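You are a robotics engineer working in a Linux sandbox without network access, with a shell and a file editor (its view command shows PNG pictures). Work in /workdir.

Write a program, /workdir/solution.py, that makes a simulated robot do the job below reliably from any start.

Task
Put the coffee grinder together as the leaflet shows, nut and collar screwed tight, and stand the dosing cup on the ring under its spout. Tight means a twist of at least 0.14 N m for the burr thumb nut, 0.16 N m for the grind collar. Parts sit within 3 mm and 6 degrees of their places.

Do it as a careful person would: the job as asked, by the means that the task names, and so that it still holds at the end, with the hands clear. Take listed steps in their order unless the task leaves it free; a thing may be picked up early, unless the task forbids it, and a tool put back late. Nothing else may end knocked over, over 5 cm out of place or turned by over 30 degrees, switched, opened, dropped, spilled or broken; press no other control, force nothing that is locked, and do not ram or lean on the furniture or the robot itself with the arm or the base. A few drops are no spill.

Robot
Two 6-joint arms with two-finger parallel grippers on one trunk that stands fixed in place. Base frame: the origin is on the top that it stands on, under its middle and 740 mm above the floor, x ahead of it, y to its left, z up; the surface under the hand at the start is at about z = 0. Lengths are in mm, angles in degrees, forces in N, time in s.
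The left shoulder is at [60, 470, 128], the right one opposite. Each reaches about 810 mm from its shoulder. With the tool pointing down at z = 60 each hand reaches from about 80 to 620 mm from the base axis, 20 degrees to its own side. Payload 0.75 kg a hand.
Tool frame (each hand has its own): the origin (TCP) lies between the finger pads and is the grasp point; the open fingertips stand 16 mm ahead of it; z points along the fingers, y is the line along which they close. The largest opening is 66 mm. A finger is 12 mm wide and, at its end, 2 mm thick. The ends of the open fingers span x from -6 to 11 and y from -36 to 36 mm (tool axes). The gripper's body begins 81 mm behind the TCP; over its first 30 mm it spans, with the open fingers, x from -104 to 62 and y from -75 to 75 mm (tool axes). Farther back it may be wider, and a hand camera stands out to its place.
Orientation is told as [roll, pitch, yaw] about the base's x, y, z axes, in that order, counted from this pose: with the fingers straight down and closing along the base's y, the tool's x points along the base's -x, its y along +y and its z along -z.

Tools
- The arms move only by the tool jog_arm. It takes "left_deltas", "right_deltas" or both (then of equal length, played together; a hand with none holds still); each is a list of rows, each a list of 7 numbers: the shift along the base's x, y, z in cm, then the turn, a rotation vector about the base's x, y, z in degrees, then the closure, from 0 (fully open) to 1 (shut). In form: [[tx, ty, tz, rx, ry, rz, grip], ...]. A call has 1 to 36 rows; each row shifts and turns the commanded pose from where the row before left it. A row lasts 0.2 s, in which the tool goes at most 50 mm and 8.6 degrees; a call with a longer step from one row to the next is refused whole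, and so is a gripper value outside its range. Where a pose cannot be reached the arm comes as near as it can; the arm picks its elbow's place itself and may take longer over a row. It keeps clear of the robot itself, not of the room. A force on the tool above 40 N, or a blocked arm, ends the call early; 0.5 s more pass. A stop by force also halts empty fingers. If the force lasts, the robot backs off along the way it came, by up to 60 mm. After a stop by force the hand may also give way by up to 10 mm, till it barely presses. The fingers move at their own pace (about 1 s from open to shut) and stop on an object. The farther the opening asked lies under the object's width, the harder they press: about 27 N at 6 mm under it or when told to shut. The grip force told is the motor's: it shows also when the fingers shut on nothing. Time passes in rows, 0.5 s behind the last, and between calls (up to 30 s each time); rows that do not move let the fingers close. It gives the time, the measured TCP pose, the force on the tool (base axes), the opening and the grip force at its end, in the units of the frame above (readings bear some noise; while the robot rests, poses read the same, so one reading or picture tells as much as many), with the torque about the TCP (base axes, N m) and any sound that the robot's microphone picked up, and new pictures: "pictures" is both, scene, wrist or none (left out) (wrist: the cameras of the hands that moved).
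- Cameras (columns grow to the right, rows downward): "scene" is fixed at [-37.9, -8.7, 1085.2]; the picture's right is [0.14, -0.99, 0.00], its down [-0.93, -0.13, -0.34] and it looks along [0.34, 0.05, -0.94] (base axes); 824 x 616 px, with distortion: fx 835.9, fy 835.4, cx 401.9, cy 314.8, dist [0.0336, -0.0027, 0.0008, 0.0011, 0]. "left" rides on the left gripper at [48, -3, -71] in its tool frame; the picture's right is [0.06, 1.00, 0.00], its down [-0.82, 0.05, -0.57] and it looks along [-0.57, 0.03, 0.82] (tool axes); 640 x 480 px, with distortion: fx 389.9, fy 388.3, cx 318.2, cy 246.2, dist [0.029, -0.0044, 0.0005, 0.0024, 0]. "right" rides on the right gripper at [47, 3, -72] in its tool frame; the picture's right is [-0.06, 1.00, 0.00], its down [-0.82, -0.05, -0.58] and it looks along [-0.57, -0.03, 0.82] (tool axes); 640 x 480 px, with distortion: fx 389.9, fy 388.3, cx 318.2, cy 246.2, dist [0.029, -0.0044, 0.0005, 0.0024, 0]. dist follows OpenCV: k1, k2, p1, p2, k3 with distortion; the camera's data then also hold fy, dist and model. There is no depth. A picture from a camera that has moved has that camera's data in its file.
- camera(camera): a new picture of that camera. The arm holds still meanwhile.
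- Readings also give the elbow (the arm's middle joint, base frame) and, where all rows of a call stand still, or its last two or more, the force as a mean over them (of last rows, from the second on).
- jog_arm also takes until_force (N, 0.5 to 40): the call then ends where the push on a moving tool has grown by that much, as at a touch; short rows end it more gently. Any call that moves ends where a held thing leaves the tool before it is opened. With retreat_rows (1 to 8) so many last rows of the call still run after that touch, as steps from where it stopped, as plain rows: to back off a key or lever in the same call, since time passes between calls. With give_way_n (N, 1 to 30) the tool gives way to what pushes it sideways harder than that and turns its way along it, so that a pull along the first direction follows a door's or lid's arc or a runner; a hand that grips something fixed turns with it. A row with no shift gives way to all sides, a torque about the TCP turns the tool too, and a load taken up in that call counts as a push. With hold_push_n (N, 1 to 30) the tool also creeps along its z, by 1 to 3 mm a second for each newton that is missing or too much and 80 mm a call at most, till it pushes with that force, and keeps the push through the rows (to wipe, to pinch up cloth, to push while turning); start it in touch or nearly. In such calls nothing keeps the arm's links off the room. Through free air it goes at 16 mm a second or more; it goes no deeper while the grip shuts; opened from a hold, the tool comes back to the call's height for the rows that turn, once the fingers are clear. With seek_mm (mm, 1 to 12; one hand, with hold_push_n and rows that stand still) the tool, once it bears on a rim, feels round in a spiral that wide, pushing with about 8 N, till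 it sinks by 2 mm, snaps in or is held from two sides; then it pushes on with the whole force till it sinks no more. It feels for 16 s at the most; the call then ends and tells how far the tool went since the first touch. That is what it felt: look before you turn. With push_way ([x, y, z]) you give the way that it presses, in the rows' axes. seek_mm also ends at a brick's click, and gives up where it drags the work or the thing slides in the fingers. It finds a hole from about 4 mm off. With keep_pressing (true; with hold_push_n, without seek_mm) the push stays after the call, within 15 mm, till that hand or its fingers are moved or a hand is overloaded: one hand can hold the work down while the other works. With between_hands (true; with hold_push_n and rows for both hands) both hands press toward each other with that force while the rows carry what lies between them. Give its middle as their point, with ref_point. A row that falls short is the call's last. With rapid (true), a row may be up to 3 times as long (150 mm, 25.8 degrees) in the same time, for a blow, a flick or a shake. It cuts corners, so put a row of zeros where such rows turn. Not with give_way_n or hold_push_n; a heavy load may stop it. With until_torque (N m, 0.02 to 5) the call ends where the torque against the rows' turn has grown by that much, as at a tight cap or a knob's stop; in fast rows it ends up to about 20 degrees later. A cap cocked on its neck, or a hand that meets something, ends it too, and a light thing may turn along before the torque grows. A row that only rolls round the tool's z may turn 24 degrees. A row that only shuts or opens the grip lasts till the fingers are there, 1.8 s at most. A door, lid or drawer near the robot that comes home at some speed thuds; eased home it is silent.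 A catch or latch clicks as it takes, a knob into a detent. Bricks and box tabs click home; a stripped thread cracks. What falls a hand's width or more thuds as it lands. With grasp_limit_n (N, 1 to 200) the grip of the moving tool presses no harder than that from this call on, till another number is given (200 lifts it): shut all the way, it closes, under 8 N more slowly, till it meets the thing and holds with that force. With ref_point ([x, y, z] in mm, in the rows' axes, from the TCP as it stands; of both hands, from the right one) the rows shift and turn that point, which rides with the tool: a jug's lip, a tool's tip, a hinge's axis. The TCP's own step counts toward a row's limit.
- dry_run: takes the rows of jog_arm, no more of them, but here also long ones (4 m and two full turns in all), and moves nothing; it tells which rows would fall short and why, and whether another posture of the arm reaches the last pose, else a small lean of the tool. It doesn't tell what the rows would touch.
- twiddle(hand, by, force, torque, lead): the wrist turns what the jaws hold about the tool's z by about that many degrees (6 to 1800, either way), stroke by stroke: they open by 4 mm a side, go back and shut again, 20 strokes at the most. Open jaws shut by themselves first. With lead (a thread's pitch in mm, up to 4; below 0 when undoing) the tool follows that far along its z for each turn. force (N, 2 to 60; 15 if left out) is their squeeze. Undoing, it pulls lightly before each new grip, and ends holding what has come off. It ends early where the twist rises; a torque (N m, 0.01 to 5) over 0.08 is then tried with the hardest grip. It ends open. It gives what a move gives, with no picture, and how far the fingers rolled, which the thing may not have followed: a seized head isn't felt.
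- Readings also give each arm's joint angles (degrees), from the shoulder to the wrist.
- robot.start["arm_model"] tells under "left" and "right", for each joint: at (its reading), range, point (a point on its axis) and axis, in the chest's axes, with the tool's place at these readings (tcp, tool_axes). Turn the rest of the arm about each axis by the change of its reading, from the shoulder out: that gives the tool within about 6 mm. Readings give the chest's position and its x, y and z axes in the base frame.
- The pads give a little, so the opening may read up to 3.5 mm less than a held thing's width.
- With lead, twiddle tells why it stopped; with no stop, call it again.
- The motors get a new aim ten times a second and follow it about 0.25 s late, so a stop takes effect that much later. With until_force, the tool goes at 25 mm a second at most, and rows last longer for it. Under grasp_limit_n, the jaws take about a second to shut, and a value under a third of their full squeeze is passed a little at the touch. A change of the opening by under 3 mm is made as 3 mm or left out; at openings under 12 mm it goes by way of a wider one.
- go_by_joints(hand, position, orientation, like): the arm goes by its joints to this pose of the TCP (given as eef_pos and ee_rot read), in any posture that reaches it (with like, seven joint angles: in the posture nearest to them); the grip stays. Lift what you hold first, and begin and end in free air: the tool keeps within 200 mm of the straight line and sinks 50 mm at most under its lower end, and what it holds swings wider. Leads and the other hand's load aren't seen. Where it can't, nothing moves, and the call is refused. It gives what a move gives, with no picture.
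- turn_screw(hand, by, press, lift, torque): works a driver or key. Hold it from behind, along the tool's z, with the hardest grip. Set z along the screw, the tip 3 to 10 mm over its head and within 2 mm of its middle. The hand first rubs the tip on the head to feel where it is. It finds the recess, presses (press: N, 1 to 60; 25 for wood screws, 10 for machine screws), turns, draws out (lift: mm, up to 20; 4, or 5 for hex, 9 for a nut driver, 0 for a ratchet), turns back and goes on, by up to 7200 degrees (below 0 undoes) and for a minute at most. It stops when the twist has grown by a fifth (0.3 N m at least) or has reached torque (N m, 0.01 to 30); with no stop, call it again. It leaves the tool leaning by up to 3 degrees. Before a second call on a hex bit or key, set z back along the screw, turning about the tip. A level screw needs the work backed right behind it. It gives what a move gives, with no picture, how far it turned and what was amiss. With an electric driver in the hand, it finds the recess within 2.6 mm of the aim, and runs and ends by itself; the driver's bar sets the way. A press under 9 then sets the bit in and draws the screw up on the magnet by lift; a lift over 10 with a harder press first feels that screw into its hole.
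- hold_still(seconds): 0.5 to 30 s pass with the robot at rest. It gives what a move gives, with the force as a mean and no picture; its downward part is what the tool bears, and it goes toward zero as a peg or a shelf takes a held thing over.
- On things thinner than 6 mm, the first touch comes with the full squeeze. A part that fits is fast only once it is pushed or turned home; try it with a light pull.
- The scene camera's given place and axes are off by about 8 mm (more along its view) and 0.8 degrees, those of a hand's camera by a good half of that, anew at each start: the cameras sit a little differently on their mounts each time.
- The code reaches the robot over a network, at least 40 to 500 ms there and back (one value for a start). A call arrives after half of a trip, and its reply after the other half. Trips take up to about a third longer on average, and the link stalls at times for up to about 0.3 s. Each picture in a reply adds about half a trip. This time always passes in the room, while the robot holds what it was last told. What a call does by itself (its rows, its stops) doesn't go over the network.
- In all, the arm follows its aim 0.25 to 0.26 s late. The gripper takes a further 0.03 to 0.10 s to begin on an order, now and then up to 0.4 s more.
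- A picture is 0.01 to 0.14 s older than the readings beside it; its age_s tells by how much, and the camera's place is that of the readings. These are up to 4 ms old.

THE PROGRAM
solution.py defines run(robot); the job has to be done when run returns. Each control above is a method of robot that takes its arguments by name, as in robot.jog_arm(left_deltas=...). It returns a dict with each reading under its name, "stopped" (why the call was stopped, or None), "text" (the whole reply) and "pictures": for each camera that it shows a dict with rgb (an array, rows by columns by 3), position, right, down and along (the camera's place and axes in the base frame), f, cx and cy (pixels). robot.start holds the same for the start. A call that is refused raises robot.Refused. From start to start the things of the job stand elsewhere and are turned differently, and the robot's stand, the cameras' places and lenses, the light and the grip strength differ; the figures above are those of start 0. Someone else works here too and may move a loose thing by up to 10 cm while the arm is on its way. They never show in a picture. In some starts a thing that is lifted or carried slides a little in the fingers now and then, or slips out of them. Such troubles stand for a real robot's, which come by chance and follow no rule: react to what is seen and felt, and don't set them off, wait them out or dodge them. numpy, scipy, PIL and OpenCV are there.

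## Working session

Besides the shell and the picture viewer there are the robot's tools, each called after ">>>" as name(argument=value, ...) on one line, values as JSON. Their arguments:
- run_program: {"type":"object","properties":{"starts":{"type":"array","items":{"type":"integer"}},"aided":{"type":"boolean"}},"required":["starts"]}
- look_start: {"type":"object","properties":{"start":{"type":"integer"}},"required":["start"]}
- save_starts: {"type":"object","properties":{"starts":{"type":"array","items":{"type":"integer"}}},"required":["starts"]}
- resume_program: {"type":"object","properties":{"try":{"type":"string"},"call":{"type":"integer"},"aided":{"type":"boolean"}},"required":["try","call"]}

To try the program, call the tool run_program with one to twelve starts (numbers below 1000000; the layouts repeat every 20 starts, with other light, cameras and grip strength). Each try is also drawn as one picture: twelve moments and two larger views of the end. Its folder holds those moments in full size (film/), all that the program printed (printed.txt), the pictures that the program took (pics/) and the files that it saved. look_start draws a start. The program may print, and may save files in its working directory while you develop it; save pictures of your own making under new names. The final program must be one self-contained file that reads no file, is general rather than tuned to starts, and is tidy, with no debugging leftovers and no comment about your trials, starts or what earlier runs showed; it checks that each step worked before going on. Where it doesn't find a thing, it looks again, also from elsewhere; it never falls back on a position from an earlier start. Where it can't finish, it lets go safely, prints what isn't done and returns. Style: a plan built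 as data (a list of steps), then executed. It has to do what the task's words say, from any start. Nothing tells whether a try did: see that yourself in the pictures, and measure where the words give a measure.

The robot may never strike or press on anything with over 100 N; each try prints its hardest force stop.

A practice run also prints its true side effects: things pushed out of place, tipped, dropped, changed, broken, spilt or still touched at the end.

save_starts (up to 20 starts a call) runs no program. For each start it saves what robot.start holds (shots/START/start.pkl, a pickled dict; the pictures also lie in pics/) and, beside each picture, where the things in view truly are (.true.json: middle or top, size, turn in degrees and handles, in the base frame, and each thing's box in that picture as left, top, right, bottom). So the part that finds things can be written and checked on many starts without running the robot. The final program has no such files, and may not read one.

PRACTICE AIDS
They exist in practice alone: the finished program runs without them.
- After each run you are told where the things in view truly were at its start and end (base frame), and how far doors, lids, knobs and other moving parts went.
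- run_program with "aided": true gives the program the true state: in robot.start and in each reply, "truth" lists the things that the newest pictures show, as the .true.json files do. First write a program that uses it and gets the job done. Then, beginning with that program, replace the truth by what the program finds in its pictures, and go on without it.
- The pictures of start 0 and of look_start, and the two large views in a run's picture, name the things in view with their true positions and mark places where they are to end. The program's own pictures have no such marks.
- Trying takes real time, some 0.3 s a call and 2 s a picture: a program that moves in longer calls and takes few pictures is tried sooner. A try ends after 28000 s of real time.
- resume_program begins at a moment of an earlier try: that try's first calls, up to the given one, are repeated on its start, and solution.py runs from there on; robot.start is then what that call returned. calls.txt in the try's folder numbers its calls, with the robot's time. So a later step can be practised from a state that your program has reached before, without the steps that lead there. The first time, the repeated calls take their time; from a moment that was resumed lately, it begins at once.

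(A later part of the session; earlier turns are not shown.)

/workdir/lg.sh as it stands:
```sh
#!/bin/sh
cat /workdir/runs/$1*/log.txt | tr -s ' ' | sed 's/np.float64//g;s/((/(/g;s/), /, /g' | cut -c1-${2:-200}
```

```bash
cd /workdir && ./lg.sh 024 220 | grep -v settle | head -60; cat exp/e9.py; ./lg.sh 020 200 | grep -v settle | head -50
```

```text
 regrip look [None, (0.74, 0.6, 160)] [ 0.1 -0.15 140.74] T: est-true [ 0.9 0.5 -0.5] tilt 0 yaw -139.0 inG [ -0. -1. 167.]
0 230 back 0 far 0.56 [ -0.06 -0.08 185.13] 56.4
 tz [-0.1 0. 0.02 -0.15 -0.11 -0.1 -0.13 -0.1 -0.09 0.05 -0.01 -0.05]
 mz [0.13 0.15 0.14 0.1 0.08 0.08 0.08 0.11 0.13 0.16 0.2 ]
 lag [0.47 0.2 1.08 1. 1.17 1.19 1.22 0.77 0.21 0.18 0.23]
 T: est-true [ 0.9 0.5 -0.5] tilt 0 yaw 111.0 inG [ -0. -1. 167.] [([281.0, -39.0, 85.0], -88.0)]
1 340 back [ 0.66 -0.98 184.04] far 0.95 [ -0.38 0.39 183.41] 55.8
 tz [ 0.03 0.13 -0.02 -0.07 -0.08 -0.01 -0.04 0.03 0.07 0.09 0.05 0.05]
 mz [0.17 0.18 0.14 0.11 0.08 0.07 0.1 0.1 0.13 0.14 0.19]
 lag [ 0.1 0.19 0.44 0.56 0.63 0.6 0.14 -0.22 -0.13 -0.03 -0.09]
 T: est-true [0.9 0.5 0.5] tilt 0 yaw 4.0 inG [ -0. -1. 166.] [([281.0, -39.0, 85.0], -88.0)]
2 450 back [ 0.26 0.4 183.93] far 0.73 [ 0.69 -0.23 183.72] 56.1
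 tz [ 0.02 -0.03 -0.1 -0.09 -0.14 -0.04 -0.12 -0.09 -0.13 -0. -0.21 0.02]
 mz [0.17 0.2 0.13 0.17 0.07 0.08 0.1 0.14 0.17 0.22 0.15]
 lag [0.06 0.66 0.63 1.04 0.64 0.95 1.02 0.77 0.57 0.53 0.27]
 T: est-true [0.9 0.5 0.5] tilt 0 yaw -105.0 inG [ -0. -1. 166.] [([281.0, -39.0, 85.0], -88.0)]
3 560 back [ 0.44 -0.9 183.14] far 0.72 [ -0.03 0.07 182.52] 56.7
 tz [-0.01 -0.04 0.01 -0.13 -0.1 -0.04 -0.07 -0.12 0.05 0.04 0.02 -0.03]
 mz [0.18 0.13 0.16 0.1 0.08 0.08 0.12 0.07 0.12 0.19 0.22]
 lag [0.7 0.65 0.92 1.14 0.85 0.79 1.27 0.6 0.21 0.38 0.15]
 T: est-true [0.9 0.5 1.5] tilt 0 yaw 154.0 inG [ -0. -1. 165.] [([281.0, -39.0, 85.0], -88.0)]
4 670 back [ -0.95 0.25 182.04] far 0.9 [ 0.64 -0.32 182.51] 56.4
 tz [-0.02 -0.03 -0.04 -0.07 -0.06 -0.08 -0.08 0.05 -0.06 0.05 -0.03 -0.02]
 mz [0.17 0.17 0.15 0.13 0.08 0.06 0.07 0.1 0.14 0.19 0.17]
 lag [0.24 0.82 0.74 0.91 0.67 0.98 0.71 0.82 0.52 0.26 0.3 ]
 T: est-true [0.9 0.5 1.5] tilt 0 yaw 75.0 inG [ -0. -1. 165.] [([281.0, -39.0, 85.0], -88.0)]
5 780 back [ -1.52 0.52 182.73] far 0.39 [ 0.36 -0.1 181.9 ] 56.1
 tz [-0. 0.1 0.07 -0.06 -0.04 -0. -0.03 -0.01 -0.05 -0.08 -0.08 -0.06]
 mz [0.17 0.16 0.14 0.11 0.07 0.05 0.08 0.1 0.17 0.16 0.19]
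 lag [-0.14 0.5 0.92 1. 0.69 0.41 0.3 0.61 0.64 0.51 0.68]
 T: est-true [0.9 0.5 1.5] tilt 0 yaw -19.0 inG [ -0. -1. 165.] [([281.0, -39.0, 85.0], -88.0)]
6 890 back [ 0.01 -0.63 182.55] far 0.99 [ 0.86 -0.48 182.23] 56.1
 tz [-0.01 -0.1 -0.13 -0.09 -0.04 -0.18 -0.05 -0.09 -0.04 -0.1 -0.11 -0.06]
 mz [0.18 0.19 0.16 0.11 0.09 0.08 0.12 0.11 0.14 0.17 0.18]
 lag [0.8 1.01 0.98 0.59 1.48 0.38 0.79 0.98 0.91 0.79 0.44]
 T: est-true [0.9 0.5 2.5] tilt 0 yaw -128.0 inG [ -0. -1. 164.] [([281.0, -39.0, 85.0], -88.0)]
7 1000 back [ 0.94 0.23 182.84] far 1.69 [ -1.11 0.74 181.91] 56.7
 tz [ 0.07 -0.05 -0.08 -0.05 -0.05 -0.01 -0.04 -0.06 -0.1 0.05 -0.06 0.08]
 mz [0.16 0.18 0.14 0.12 0.06 0.04 0.08 0.15 0.14 0.16 0.15]
 lag [0.63 0.96 0.85 0.39 0.62 0.62 0.61 0.68 0.57 0.81 0.21]
 T: est-true [0.9 0.5 2.5] tilt 0 yaw 124.0 inG [ -0. -1. 164.] [([281.0, -39.0, 85.0], -88.0)]
8 1110 back [ -0.87 -0.05 182.04] far 0.69 [ -0.07 0.01 181.52] 56.7
 tz [ 0.03 -0.08 0.04 -0.03 -0.14 -0.08 -0.04 -0.06 -0.03 -0.1 0.03 -0.02]
 mz [0.2 0.15 0.14 0.13 0.08 0.03 0.09 0.1 0.15 0.16 0.2 ]
 lag [0.45 0.37 0.48 1.1 0.83 1.03 0.91 0.96 0.94 0.28 0.4 ]
 T: est-true [0.9 0.5 3.5] tilt 0 yaw 19.0 inG [ -0. -1. 163.] [([281.0, -39.0, 85.0], -88.0)]
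9 1220 back [ -0.69 0.71 181.43] far 1.74 [ 0.76 -0.4 180.92] 56.7
 tz [-0.01 -0.03 -0.01 -0.07 -0.15 -0.18 -0.19 -0.39 -0.22 -0.36 -0.19 -0.45]
 mz [0.15 0.11 0.11 0.17 0.26 0.31 0.52 0.35 0.52 0.41 0.67]
 lag [0.43 0.44 0.72 1.1 1.05 1.5 1.84 1.19 1.91 0.95 2.02]
 T: est-true [0.9 0.5 3.5] tilt 0 yaw -35.0 inG [ -0. -1. 163.] [([281.0, -39.0, 85.0], -88.0)]
KEPT tight call 721 t 1098.4
PICK hopper right 25 30.0
 view (0.72, 0.6) [499.02 -72.41 -0.02] T: est-true [ 0. -0.4 -0.1] tilt 0 yaw 159.0 inG 
 view (0.72, 0.6) [499.01 -72.28 -0.03] T: est-true [ 0. -0.2 -0.1] tilt 0 yaw 159.0 inG 
 hover (0.68, 0.8) [498.97 -72.18 -0.03]
 at (0.6, 0.8) [ 4.09 0.47 14.52]
 width 57.3 12.9
 held (0.61, 0.8) [-0.02 -0.11 -0.26 -0.12 0.66 0. ] 57.3 T: est-true [-0.1 -0.2 -0.7] tilt 0 yaw 159.0 inG 
BRING hopper 0.07
def go(rec):
    cell = restore(rec, '015_start0/nuthover', 220); L = cell.arms['left']; G = cell.grinder; R = cell.arms['right']
    t = [t for t in cell.world.things if t.kind == 'nut'][0]; L.closure = 1
    foot = lambda: t.place.pose[:3, 3]; b = bearing(G.place.pose[:3, 3] - L.rig.shoulder)
    for way in (turn(Z, 20)[:3, 0], turn(Z, 110)[:3, 0], turn(Z, 200)[:3, 0]):
        L.play([L.lead(L.rig.joints(shift(25 * Z) @ L.tool), 0)], 8); L.anchor()
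        at = lambda off, z: apply(G.place.pose, off * way + z * Z); yaw = b
        L.glide(carry_pose(t, at(2.6, 180), yaw)); cell.look(L, G, t); L.settle(carry_pose(t, at(2.6, 172), yaw), foot(), .4, 1.)
        state(cell, L, t, 'WAY %s' % way)
        for off, z in [(2.6, 170), (2.6, 168), (2.6, 166)] + [(o, 166) for o in (2.2, 1.8, 1.4, 1, .5, 0, -1, -2, -3, 0)]:
            toward(L, carry_pose(t, at(off, z), yaw)); p = apply(inv(G.place.pose) @ L.tool, foot()); cell.picture(R)
            note(off, z, 'at', p @ way, p @ np.cross(Z, way), p[2], np.array(L.reading('force')), truth(cell, t)[2:], brief(cell.reply))
        if pull(cell, L, 12) < 3: break
KEPT nut call 463 t 736.0
PICK ring left 20 -75.0
Traceback (most recent call last):
 File "/workdir/dev/cur.py", line 985, in run
 go(rec)
 ~~^^^^^
 File "/workdir/dev/cur.py", line 1128, in go
 t = things(cell, 'ring')[0]; pick(cell, t, L, 20); seat = 138.8 * Z
 ~~~~^^^^^^^^^^^^^^^^
 File "/workdir/dev/cur.py", line 1033, in pick
 try: return pick1(cell, thing, arm, tilt, force)
 ~~~~~^^^^^^^^^^^^^^^^^^^^^^^^^^^^^^^
 File "/workdir/dev/cur.py", line 1046, in pick1
 if qs: arm.travel(qs[0]); fit, = cell.look(arm, thing); note(' view', fit and (round(fit.support, 2, round(fit.surprise, 1), thing.place.pose[:3, 3], truth(cell, thing))
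 ~~~~~~~~~~^^^^^^^
 File "/workdir/dev/cur.py", line 849, in travel
 self.move(self.room().route(self.q, goal))
 ~~~~~~~~~^^^^^^^^^^^^^^^^^^^^^^^^^^^^^^^^^
 File "/workdir/dev/cur.py", line 840, in move
 raise Trouble(f"the {self.hand} arm stopped: {stopped}")
cur.Trouble: the left arm stopped: out of reach

real 9.68 calls 8
```

```bash
cd /workdir && ./lg.sh 017 130 | head -42; cat exp/e6.py; ./lg.sh 016 200 | grep -v settle | tail -32; ls runs/017_start0; cat runs/024_start0/*.txt | tail -5 | cut -c1-300
```

```text
[] [ 0.12 -0.36 -0.65 -0.02 0.16 -0.06]
 regrip look [(0.76, 1.7, 181, (0.72, 0.5, 96)] [ 0.27 -0.3 161.47] T: est-true [ 0.8 0.3 -0. ] tilt 0 yaw -80.0 inG [ -0. -1. 169
 settle 1 [0.2 0.61 0.65]
[ -0. 0.81 169.53] 18.9 [ 0.05 -2.28 -0.28 0.08 -0. 0. ] -0.01
KEPT grip call 390 t 646.5
0 -129.39 tz -0.06 lag [ 0.24 -0.61 -0.01 0.23 -0.54 0.33] [ 0.2 0.8 169.48] 18.9 [ -7.57 -16.32 0.19] []
 T: est-true [ 0.8 0.3 -0. ] tilt 0 yaw -90.0 inG [ -0. -1. 169.]
1 -119.17 tz -0.01 lag [ 0.26 -0.46 -0.25 0.25 -0.36 0.14] [ 0.52 0.85 169.49] 18.9 [-1.24 -4.43 2.13] []
2 -109.24 tz -0.06 lag [ 0.24 -0.45 -0.3 0.25 -0.3 0.24] [ 0.43 0.81 169.39] 18.9 [ -4.31 -10.2 0. ] []
3 -106.25 tz -0.08 lag [ 0.27 -0.41 -0.36 0.21 -0.28 0.26] [ 0.57 0.77 169.39] 18.9 [ -6. -14.3 0.35] []
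4 -103.17 tz -0.07 lag [ 0.29 -0.41 -0.36 0.17 -0.28 0.18] [ 0.63 0.82 169.39] 18.9 [ -4.04 -10.3 0.04] []
5 -100.34 tz -0.06 lag [ 0.26 -0.46 -0.28 0.25 -0.38 0.36] [ 0.69 0.78 169.39] 18.9 [ -6.13 -14.56 0.05] []
6 -97.15 tz -0.03 lag [ 0.27 -0.45 -0.3 0.21 -0.38 0.17] [ 0.74 0.71 169.39] 18.9 [ -6.43 -15.21 0.35] []
7 -94.47 tz -0.03 lag [ 0.29 -0.43 -0.33 0.18 -0.36 0.48] [ 0.77 0.75 169.39] 18.9 [ -7.76 -16.28 0.08] []
8 -91.08 tz -0.04 lag [ 0.17 -0.41 -0.37 0.18 -0.34 0.09] [ 0.86 0.72 169.38] 18.9 [-2.91 -7.66 2.03] []
 T: est-true [ 0.8 0.3 -0. ] tilt 0 yaw -128.0 inG [ -0. -1. 169.]
9 -88.38 tz -0.04 lag [ 0.18 -0.37 -0.46 0.16 -0.29 0.4 ] [ 0.98 0.64 169.28] 18.9 [ -7.93 -17.04 -0.13] []
10 -85.5 tz -0.02 lag [-0.11 -0.46 -0.3 0.14 -0.46 0.51] [ 1.03 0.65 169.28] 18.9 [-10.08 -16.98 -0.01] []
11 -81.96 tz -0.02 lag [-0.05 -0.66 0. -0. -0.79 -0.03] [ 1.1 0.59 169.19] 18.9 [ -8.27 -13.49 1.08] []
12 -79.15 tz -0.0 lag [-0.06 -0.54 -0.19 -0. -0.61 0.16] [ 1.09 0.51 169.19] 18.9 [-0.95 -0.44 8.76] []
13 -76.56 tz 0.02 lag [-0.05 -0.5 -0.28 -0.01 -0.55 0.57] [ 1.19 0.51 169.09] 18.9 [-0.94 -0.44 8.92] []
14 -73.07 tz -0.04 lag [-0.05 -0.52 -0.23 -0.01 -0.6 0.08] [ 1.22 0.48 169.19] 18.9 [ -7.59 -12.56 -0.05] []
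15 -70.17 tz -0.04 lag [-0.06 -0.5 -0.25 -0.01 -0.59 0.17] [ 1.22 0.37 169.19] 18.9 [ -7.53 -12.7 -0.32] []
16 -67.37 tz -0.03 lag [-0.07 -0.39 -0.44 0.03 -0.42 0.36] [ 1.3 0.37 169.19] 18.9 [ -7.69 -12.51 0.08] []
 T: est-true [ 0.8 0.3 -0. ] tilt 0 yaw -152.0 inG [ -0. -1. 169.]
17 -64.58 tz -0.1 lag [-0.07 -0.38 -0.48 0.05 -0.4 0.57] [ 1.4 0.45 169.09] 18.9 [-3.4 -4.66 5.12] []
18 -61.58 tz -0.13 lag [-0.08 -0.36 -0.52 0.07 -0.4 0.55] [ 1.48 0.32 169.09] 18.9 [ 0.14 1.32 12.37] []
19 -58.68 tz -0.2 lag [-0.1 -0.37 -0.5 0.09 -0.42 0.65] [ 1.47 0.3 169.09] 18.9 [-5.12 -8.65 1.82] []
20 -56.09 tz -0.21 lag [-0.09 -0.32 -0.59 0.04 -0.34 1.05] [ 1.41 0.17 169.09] 18.9 [-5.52 -9.27 0.79] []
21 -52.76 tz -0.21 lag [-0.14 -0.3 -0.62 0.13 -0.28 0.71] [ 1.29 0.15 169.08] 19.2 [ -6.24 -10.03 -0.17] []
22 -49.69 tz -0.21 lag [-0.11 -0.36 -0.57 0.03 -0.31 0.63] [ 1.14 0.08 168.79] 19.2 [ -7.06 -11.74 1.24] []
23 -46.66 tz -0.15 lag [-0.16 -0.32 -0.64 0.06 -0.17 0.58] [ 0.77 -0.03 168.79] 19.2 [-4.96 -7.84 1.03] []
24 -44.01 tz -0.15 lag [-0.1 -0.28 -0.73 -0.1 -0.07 0.92] [ 0.67 -0.09 168.7 ] 18.9 [ -7.16 -11.33 -0.05] []
 T: est-true [0.8 0.3 1. ] tilt 0 yaw -162.0 inG [ -0. -1. 168.]
25 -40.56 tz -0.12 lag [-0.17 -0.36 -0.51 -0.11 -0.18 0.46] [ -0.01 -0.43 169.1 ] 18.9 [-3.94 -5.63 2.25] []
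26 -37.8 tz -0.11 lag [-0.14 -0.4 -0.45 -0.18 -0.21 0.68] [ -0.09 -0.38 169.1 ] 18.9 [ -8.12 -13.49 -0.17] []
27 -34.87 tz -0.13 lag [-0.18 -0.3 -0.64 -0.15 0.07 0.74] [ -0.5 -0.39 169. ] 18.9 [-1.27 -0.15 6.84] []
28 -32.05 tz -0.17 lag [-0.1 -0.28 -0.67 -0.35 0.11 0.9 ] [ -0.53 -0.37 169.01] 18.9 [-2.54 -3.1 3.02] []
29 -29.35 tz -0.22 lag [-0.12 -0.34 -0.61 -0.27 0.08 1.19] [ -0.6 -0.19 168.8 ] 18.9 [-5.67 -8.28 0.35] []
30 -26.14 tz -0.2 lag [-0.15 -0.41 -0.48 -0.19 -0.02 0.96] [ -0.68 -0.15 168.8 ] 18.9 [ -7.48 -12.02 -0.13] []
31 -23.27 tz -0.22 lag [-0.13 -0.4 -0.52 -0.27 0.1 1.07] [ -1.02 -0.09 168.7 ] 18.9 [-2.29 -2.21 3.31] []
32 -20.02 tz -0.16 lag [-0.11 -0.58 -0.21 -0.25 -0.22 0.81] [ -0.79 0.12 168.8 ] 19.2 [-5.96 -8.78 3.18] []
def go(rec):
    cell = restore(rec, '015_start0/nutgrip', 236); L = cell.arms['left']; G = cell.grinder; R = cell.arms['right']
    t = things(cell, 'nut') or [t for t in cell.world.things if t.kind == 'nut']; t = t[0]
    P = np.array([.5, 0, 13.5]); z = 168.3 + 8; total = 0
    for k in range(10):
        R.set_opening(30); point = apply(G.place.pose, z * Z); b = bearing(point - R.rig.shoulder)
        pose = tool_pose(point, b + 150, 0) @ shift(-P); R.move([R.rig.joints(pose)]); R.settle(pose, P, .5, 1)
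        R.set_opening(0, grasp_limit_n=15); note('stroke', k, where(cell, R, P), R.opening, R.q[5] / DEG, tz(R)); out = []; tight = False
        for i in range(10):
            R.play([R.aim + np.r_[0, 0, 0, 0, 0, 30] * DEG]); out.append(tz(R)); total += 30
            if abs(out[-1]) > .2: tight = True; break
        note('  tz', np.array(out), 'lag', (R.aim - R.q)[5] / DEG, where(cell, R, P), R.reading('force'), brief(cell.reply))
        cell.picture(L); note('  ', total, truth(cell, t))
        if tight: break
        z = max(z - 1, 169.5)
        if k == 3: keep(cell, 'half')
    keep(cell, 'seated')
    for i in range(14):
        R.play([R.aim + np.r_[0, 0, 0, 0, 0, 4] * DEG] * 2); note('  more', R.q[5] / DEG, tz(R), (R.aim - R.q)[5] / DEG, brief(cell.reply))
        if i % 4 == 3: cell.picture(L); note('  ', truth(cell, t))
 1800 T: est-true [1.1 0.4 5.8] tilt 0 yaw -153.0 inG [ -0. -1. 170.]
stroke 6 [ -0.13 0.61 170.47] 19.5 -149.51 0.0
 tz [-0. -0.03 -0.07 -0.08 -0.01 -0.06 -0.05 -0.03 -0.06 -0.07] lag 0.54 [ -1.34 -0.48 175.64] [-5.6, -8.3, -14.5] ["right joints allow a turn about the tool's z of: [20.0, -320.0]"]
 2100 T: est-true [1.1 0.4 6.8] tilt 0 yaw -80.0 inG [ -0. -1. 169.]
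stroke 7 [ 0.26 0.03 168.45] 19.2 -149.46 0.05
 tz [-0.02 -0.02 -0.17 -0.07 -0.06 0.01 -0. -0.01 -0.02 0.03] lag 0.01 [ -4.23 -16.71 174.1 ] [1.7, 6.4, 3.9] ["right joints allow a turn about the tool's z of: [30.0, -310.0]"]
 2400 T: est-true [ 5.1 -6.6 7.8] tilt 0 yaw -167.0 inG [ 0. -0.9 168. ]
stroke 8 [ 0.18 0.01 168.17] 0.0 -149.77 0.03
 tz [ 0. 0.01 -0.03 -0.01 0. -0.04 -0.03 0.01 -0.04 -0.01] lag 0.07 [ -0.99 0.22 162.51] [-3.7, -5.7, -3.9] ["right joints allow a turn about the tool's z of: [20.0, -320.0]"]
 2700 T: est-true [22.1 -1.6 7.8] tilt 0 yaw -168.0 inG [ -0.4 -0.9 168. ]
stroke 9 [ 0.24 0.33 171.37] 0.0 -149.26 0.0
 tz [-0.04 -0.04 -0.05 -0.03 0.01 -0.01 -0.01 0.03 -0.06 0.02] lag 0.01 [ -0.68 -0.19 173.23] [2.8, 3.6, -0.9] ["right joints allow a turn about the tool's z of: [20.0, -320.0]"]
 3000 T: est-true [22.1 -1.6 7.8] tilt 0 yaw -168.0 inG [ -0.4 -0.9 168. ]
KEPT seated call 442 t 727.4
 more 154.21 -0.01 0.11 ["right joints allow a turn about the tool's z of: [20.0, -330.0]"]
 more 158.21 -0.05 0.11 ["right joints allow a turn about the tool's z of: [10.0, -330.0]"]
 more 162.41 0.0 -0.09 ["right joints allow a turn about the tool's z of: [10.0, -330.0]"]
 more 166.49 0.02 -0.16 ["right joints allow a turn about the tool's z of: [0.0, -340.0]"]
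 T: est-true [22.1 -1.6 7.8] tilt 0 yaw -168.0 inG [ -0.4 -0.9 168. ]
 more 170.33 -0.03 -0.0 ["right joints allow a turn about the tool's z of: [0.0, -340.0]"]
 more 174.62 0.01 -0.3 ["right joints allow a turn about the tool's z of: [0.0, -350.0]"]
 more 175.0 -0.04 -0.38 ['right hand out of reach, approached as far as the arm can: row 1 (row 1: joint 6 at its end (1 is at the shoulder); short by 0.0 mm and 3.0 degrees)', "right joints allow a t
 more 175.2 0.04 -0.38 ['right hand out of reach, approached as far as the arm can: row 1 (row 1: joint 6 at its end (1 is at the shoulder); short by 1.0 mm and 4.0 degrees)', "right joints allow a tu
 T: est-true [22.1 -1.6 7.8] tilt 0 yaw -168.0 inG [ -0.4 -0.9 168. ]
 more 175.29 -0.01 -0.38 ['right hand out of reach, approached as far as the arm can: row 1 (row 1: joint 6 at its end (1 is at the shoulder); short by 1.0 mm and 4.0 degrees)', "right joints allow a 
 more 175.23 0.02 -0.38 ['right hand out of reach, approached as far as the arm can: row 1 (row 1: joint 6 at its end (1 is at the shoulder); short by 1.0 mm and 4.0 degrees)', "right joints allow a t
 more 175.21 -0.01 -0.38 ['right hand out of reach, approached as far as the arm can: row 1 (row 1: joint 6 at its end (1 is at the shoulder); short by 1.0 mm and 4.0 degrees)', "right joints allow a 
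 more 175.23 -0.0 -0.38 ['right hand out of reach, approached as far as the arm can: row 1 (row 1: joint 6 at its end (1 is at the shoulder); short by 1.0 mm and 4.0 degrees)', "right joints allow a t
 T: est-true [22.1 -1.6 7.8] tilt 0 yaw -168.0 inG [ -0.4 -0.9 168. ]
 more 175.29 0.02 -0.38 ['right hand out of reach, approached as far as the arm can: row 1 (row 1: joint 6 at its end (1 is at the shoulder); short by 1.0 mm and 4.0 degrees)', "right joints allow a t
 more 175.33 0.02 -0.38 ['right hand out of reach, approached as far as the arm can: row 1 (row 1: joint 6 at its end (1 is at the shoulder); short by 1.0 mm and 4.0 degrees)', "right joints allow a t
real 477.62 calls 223
calls.txt
film
film.png
grip.pkl
log.pkl
log.txt
pics
printed.txt
solution.py
T: est-true [ 1.5  0.7 -0.2] tilt 0 yaw -161.0 inG [ -1.   -0.9 252. ]
  placed left (np.float64(0.76), 1.1) [  0.29   0.68 238.32] T: est-true [0.6 0.7 0.3] tilt 0 yaw -161.0 inG [  0.   0. 252.]
  placed right (np.float64(0.66), 1.0) [ -0.25   0.65 238.39] T: est-true [0.6 1.2 0.4] tilt 0 yaw -161.0 inG [  0.   0. 252.]
KEPT lid call 795 t 1213.5
real 594.0 calls 254
```

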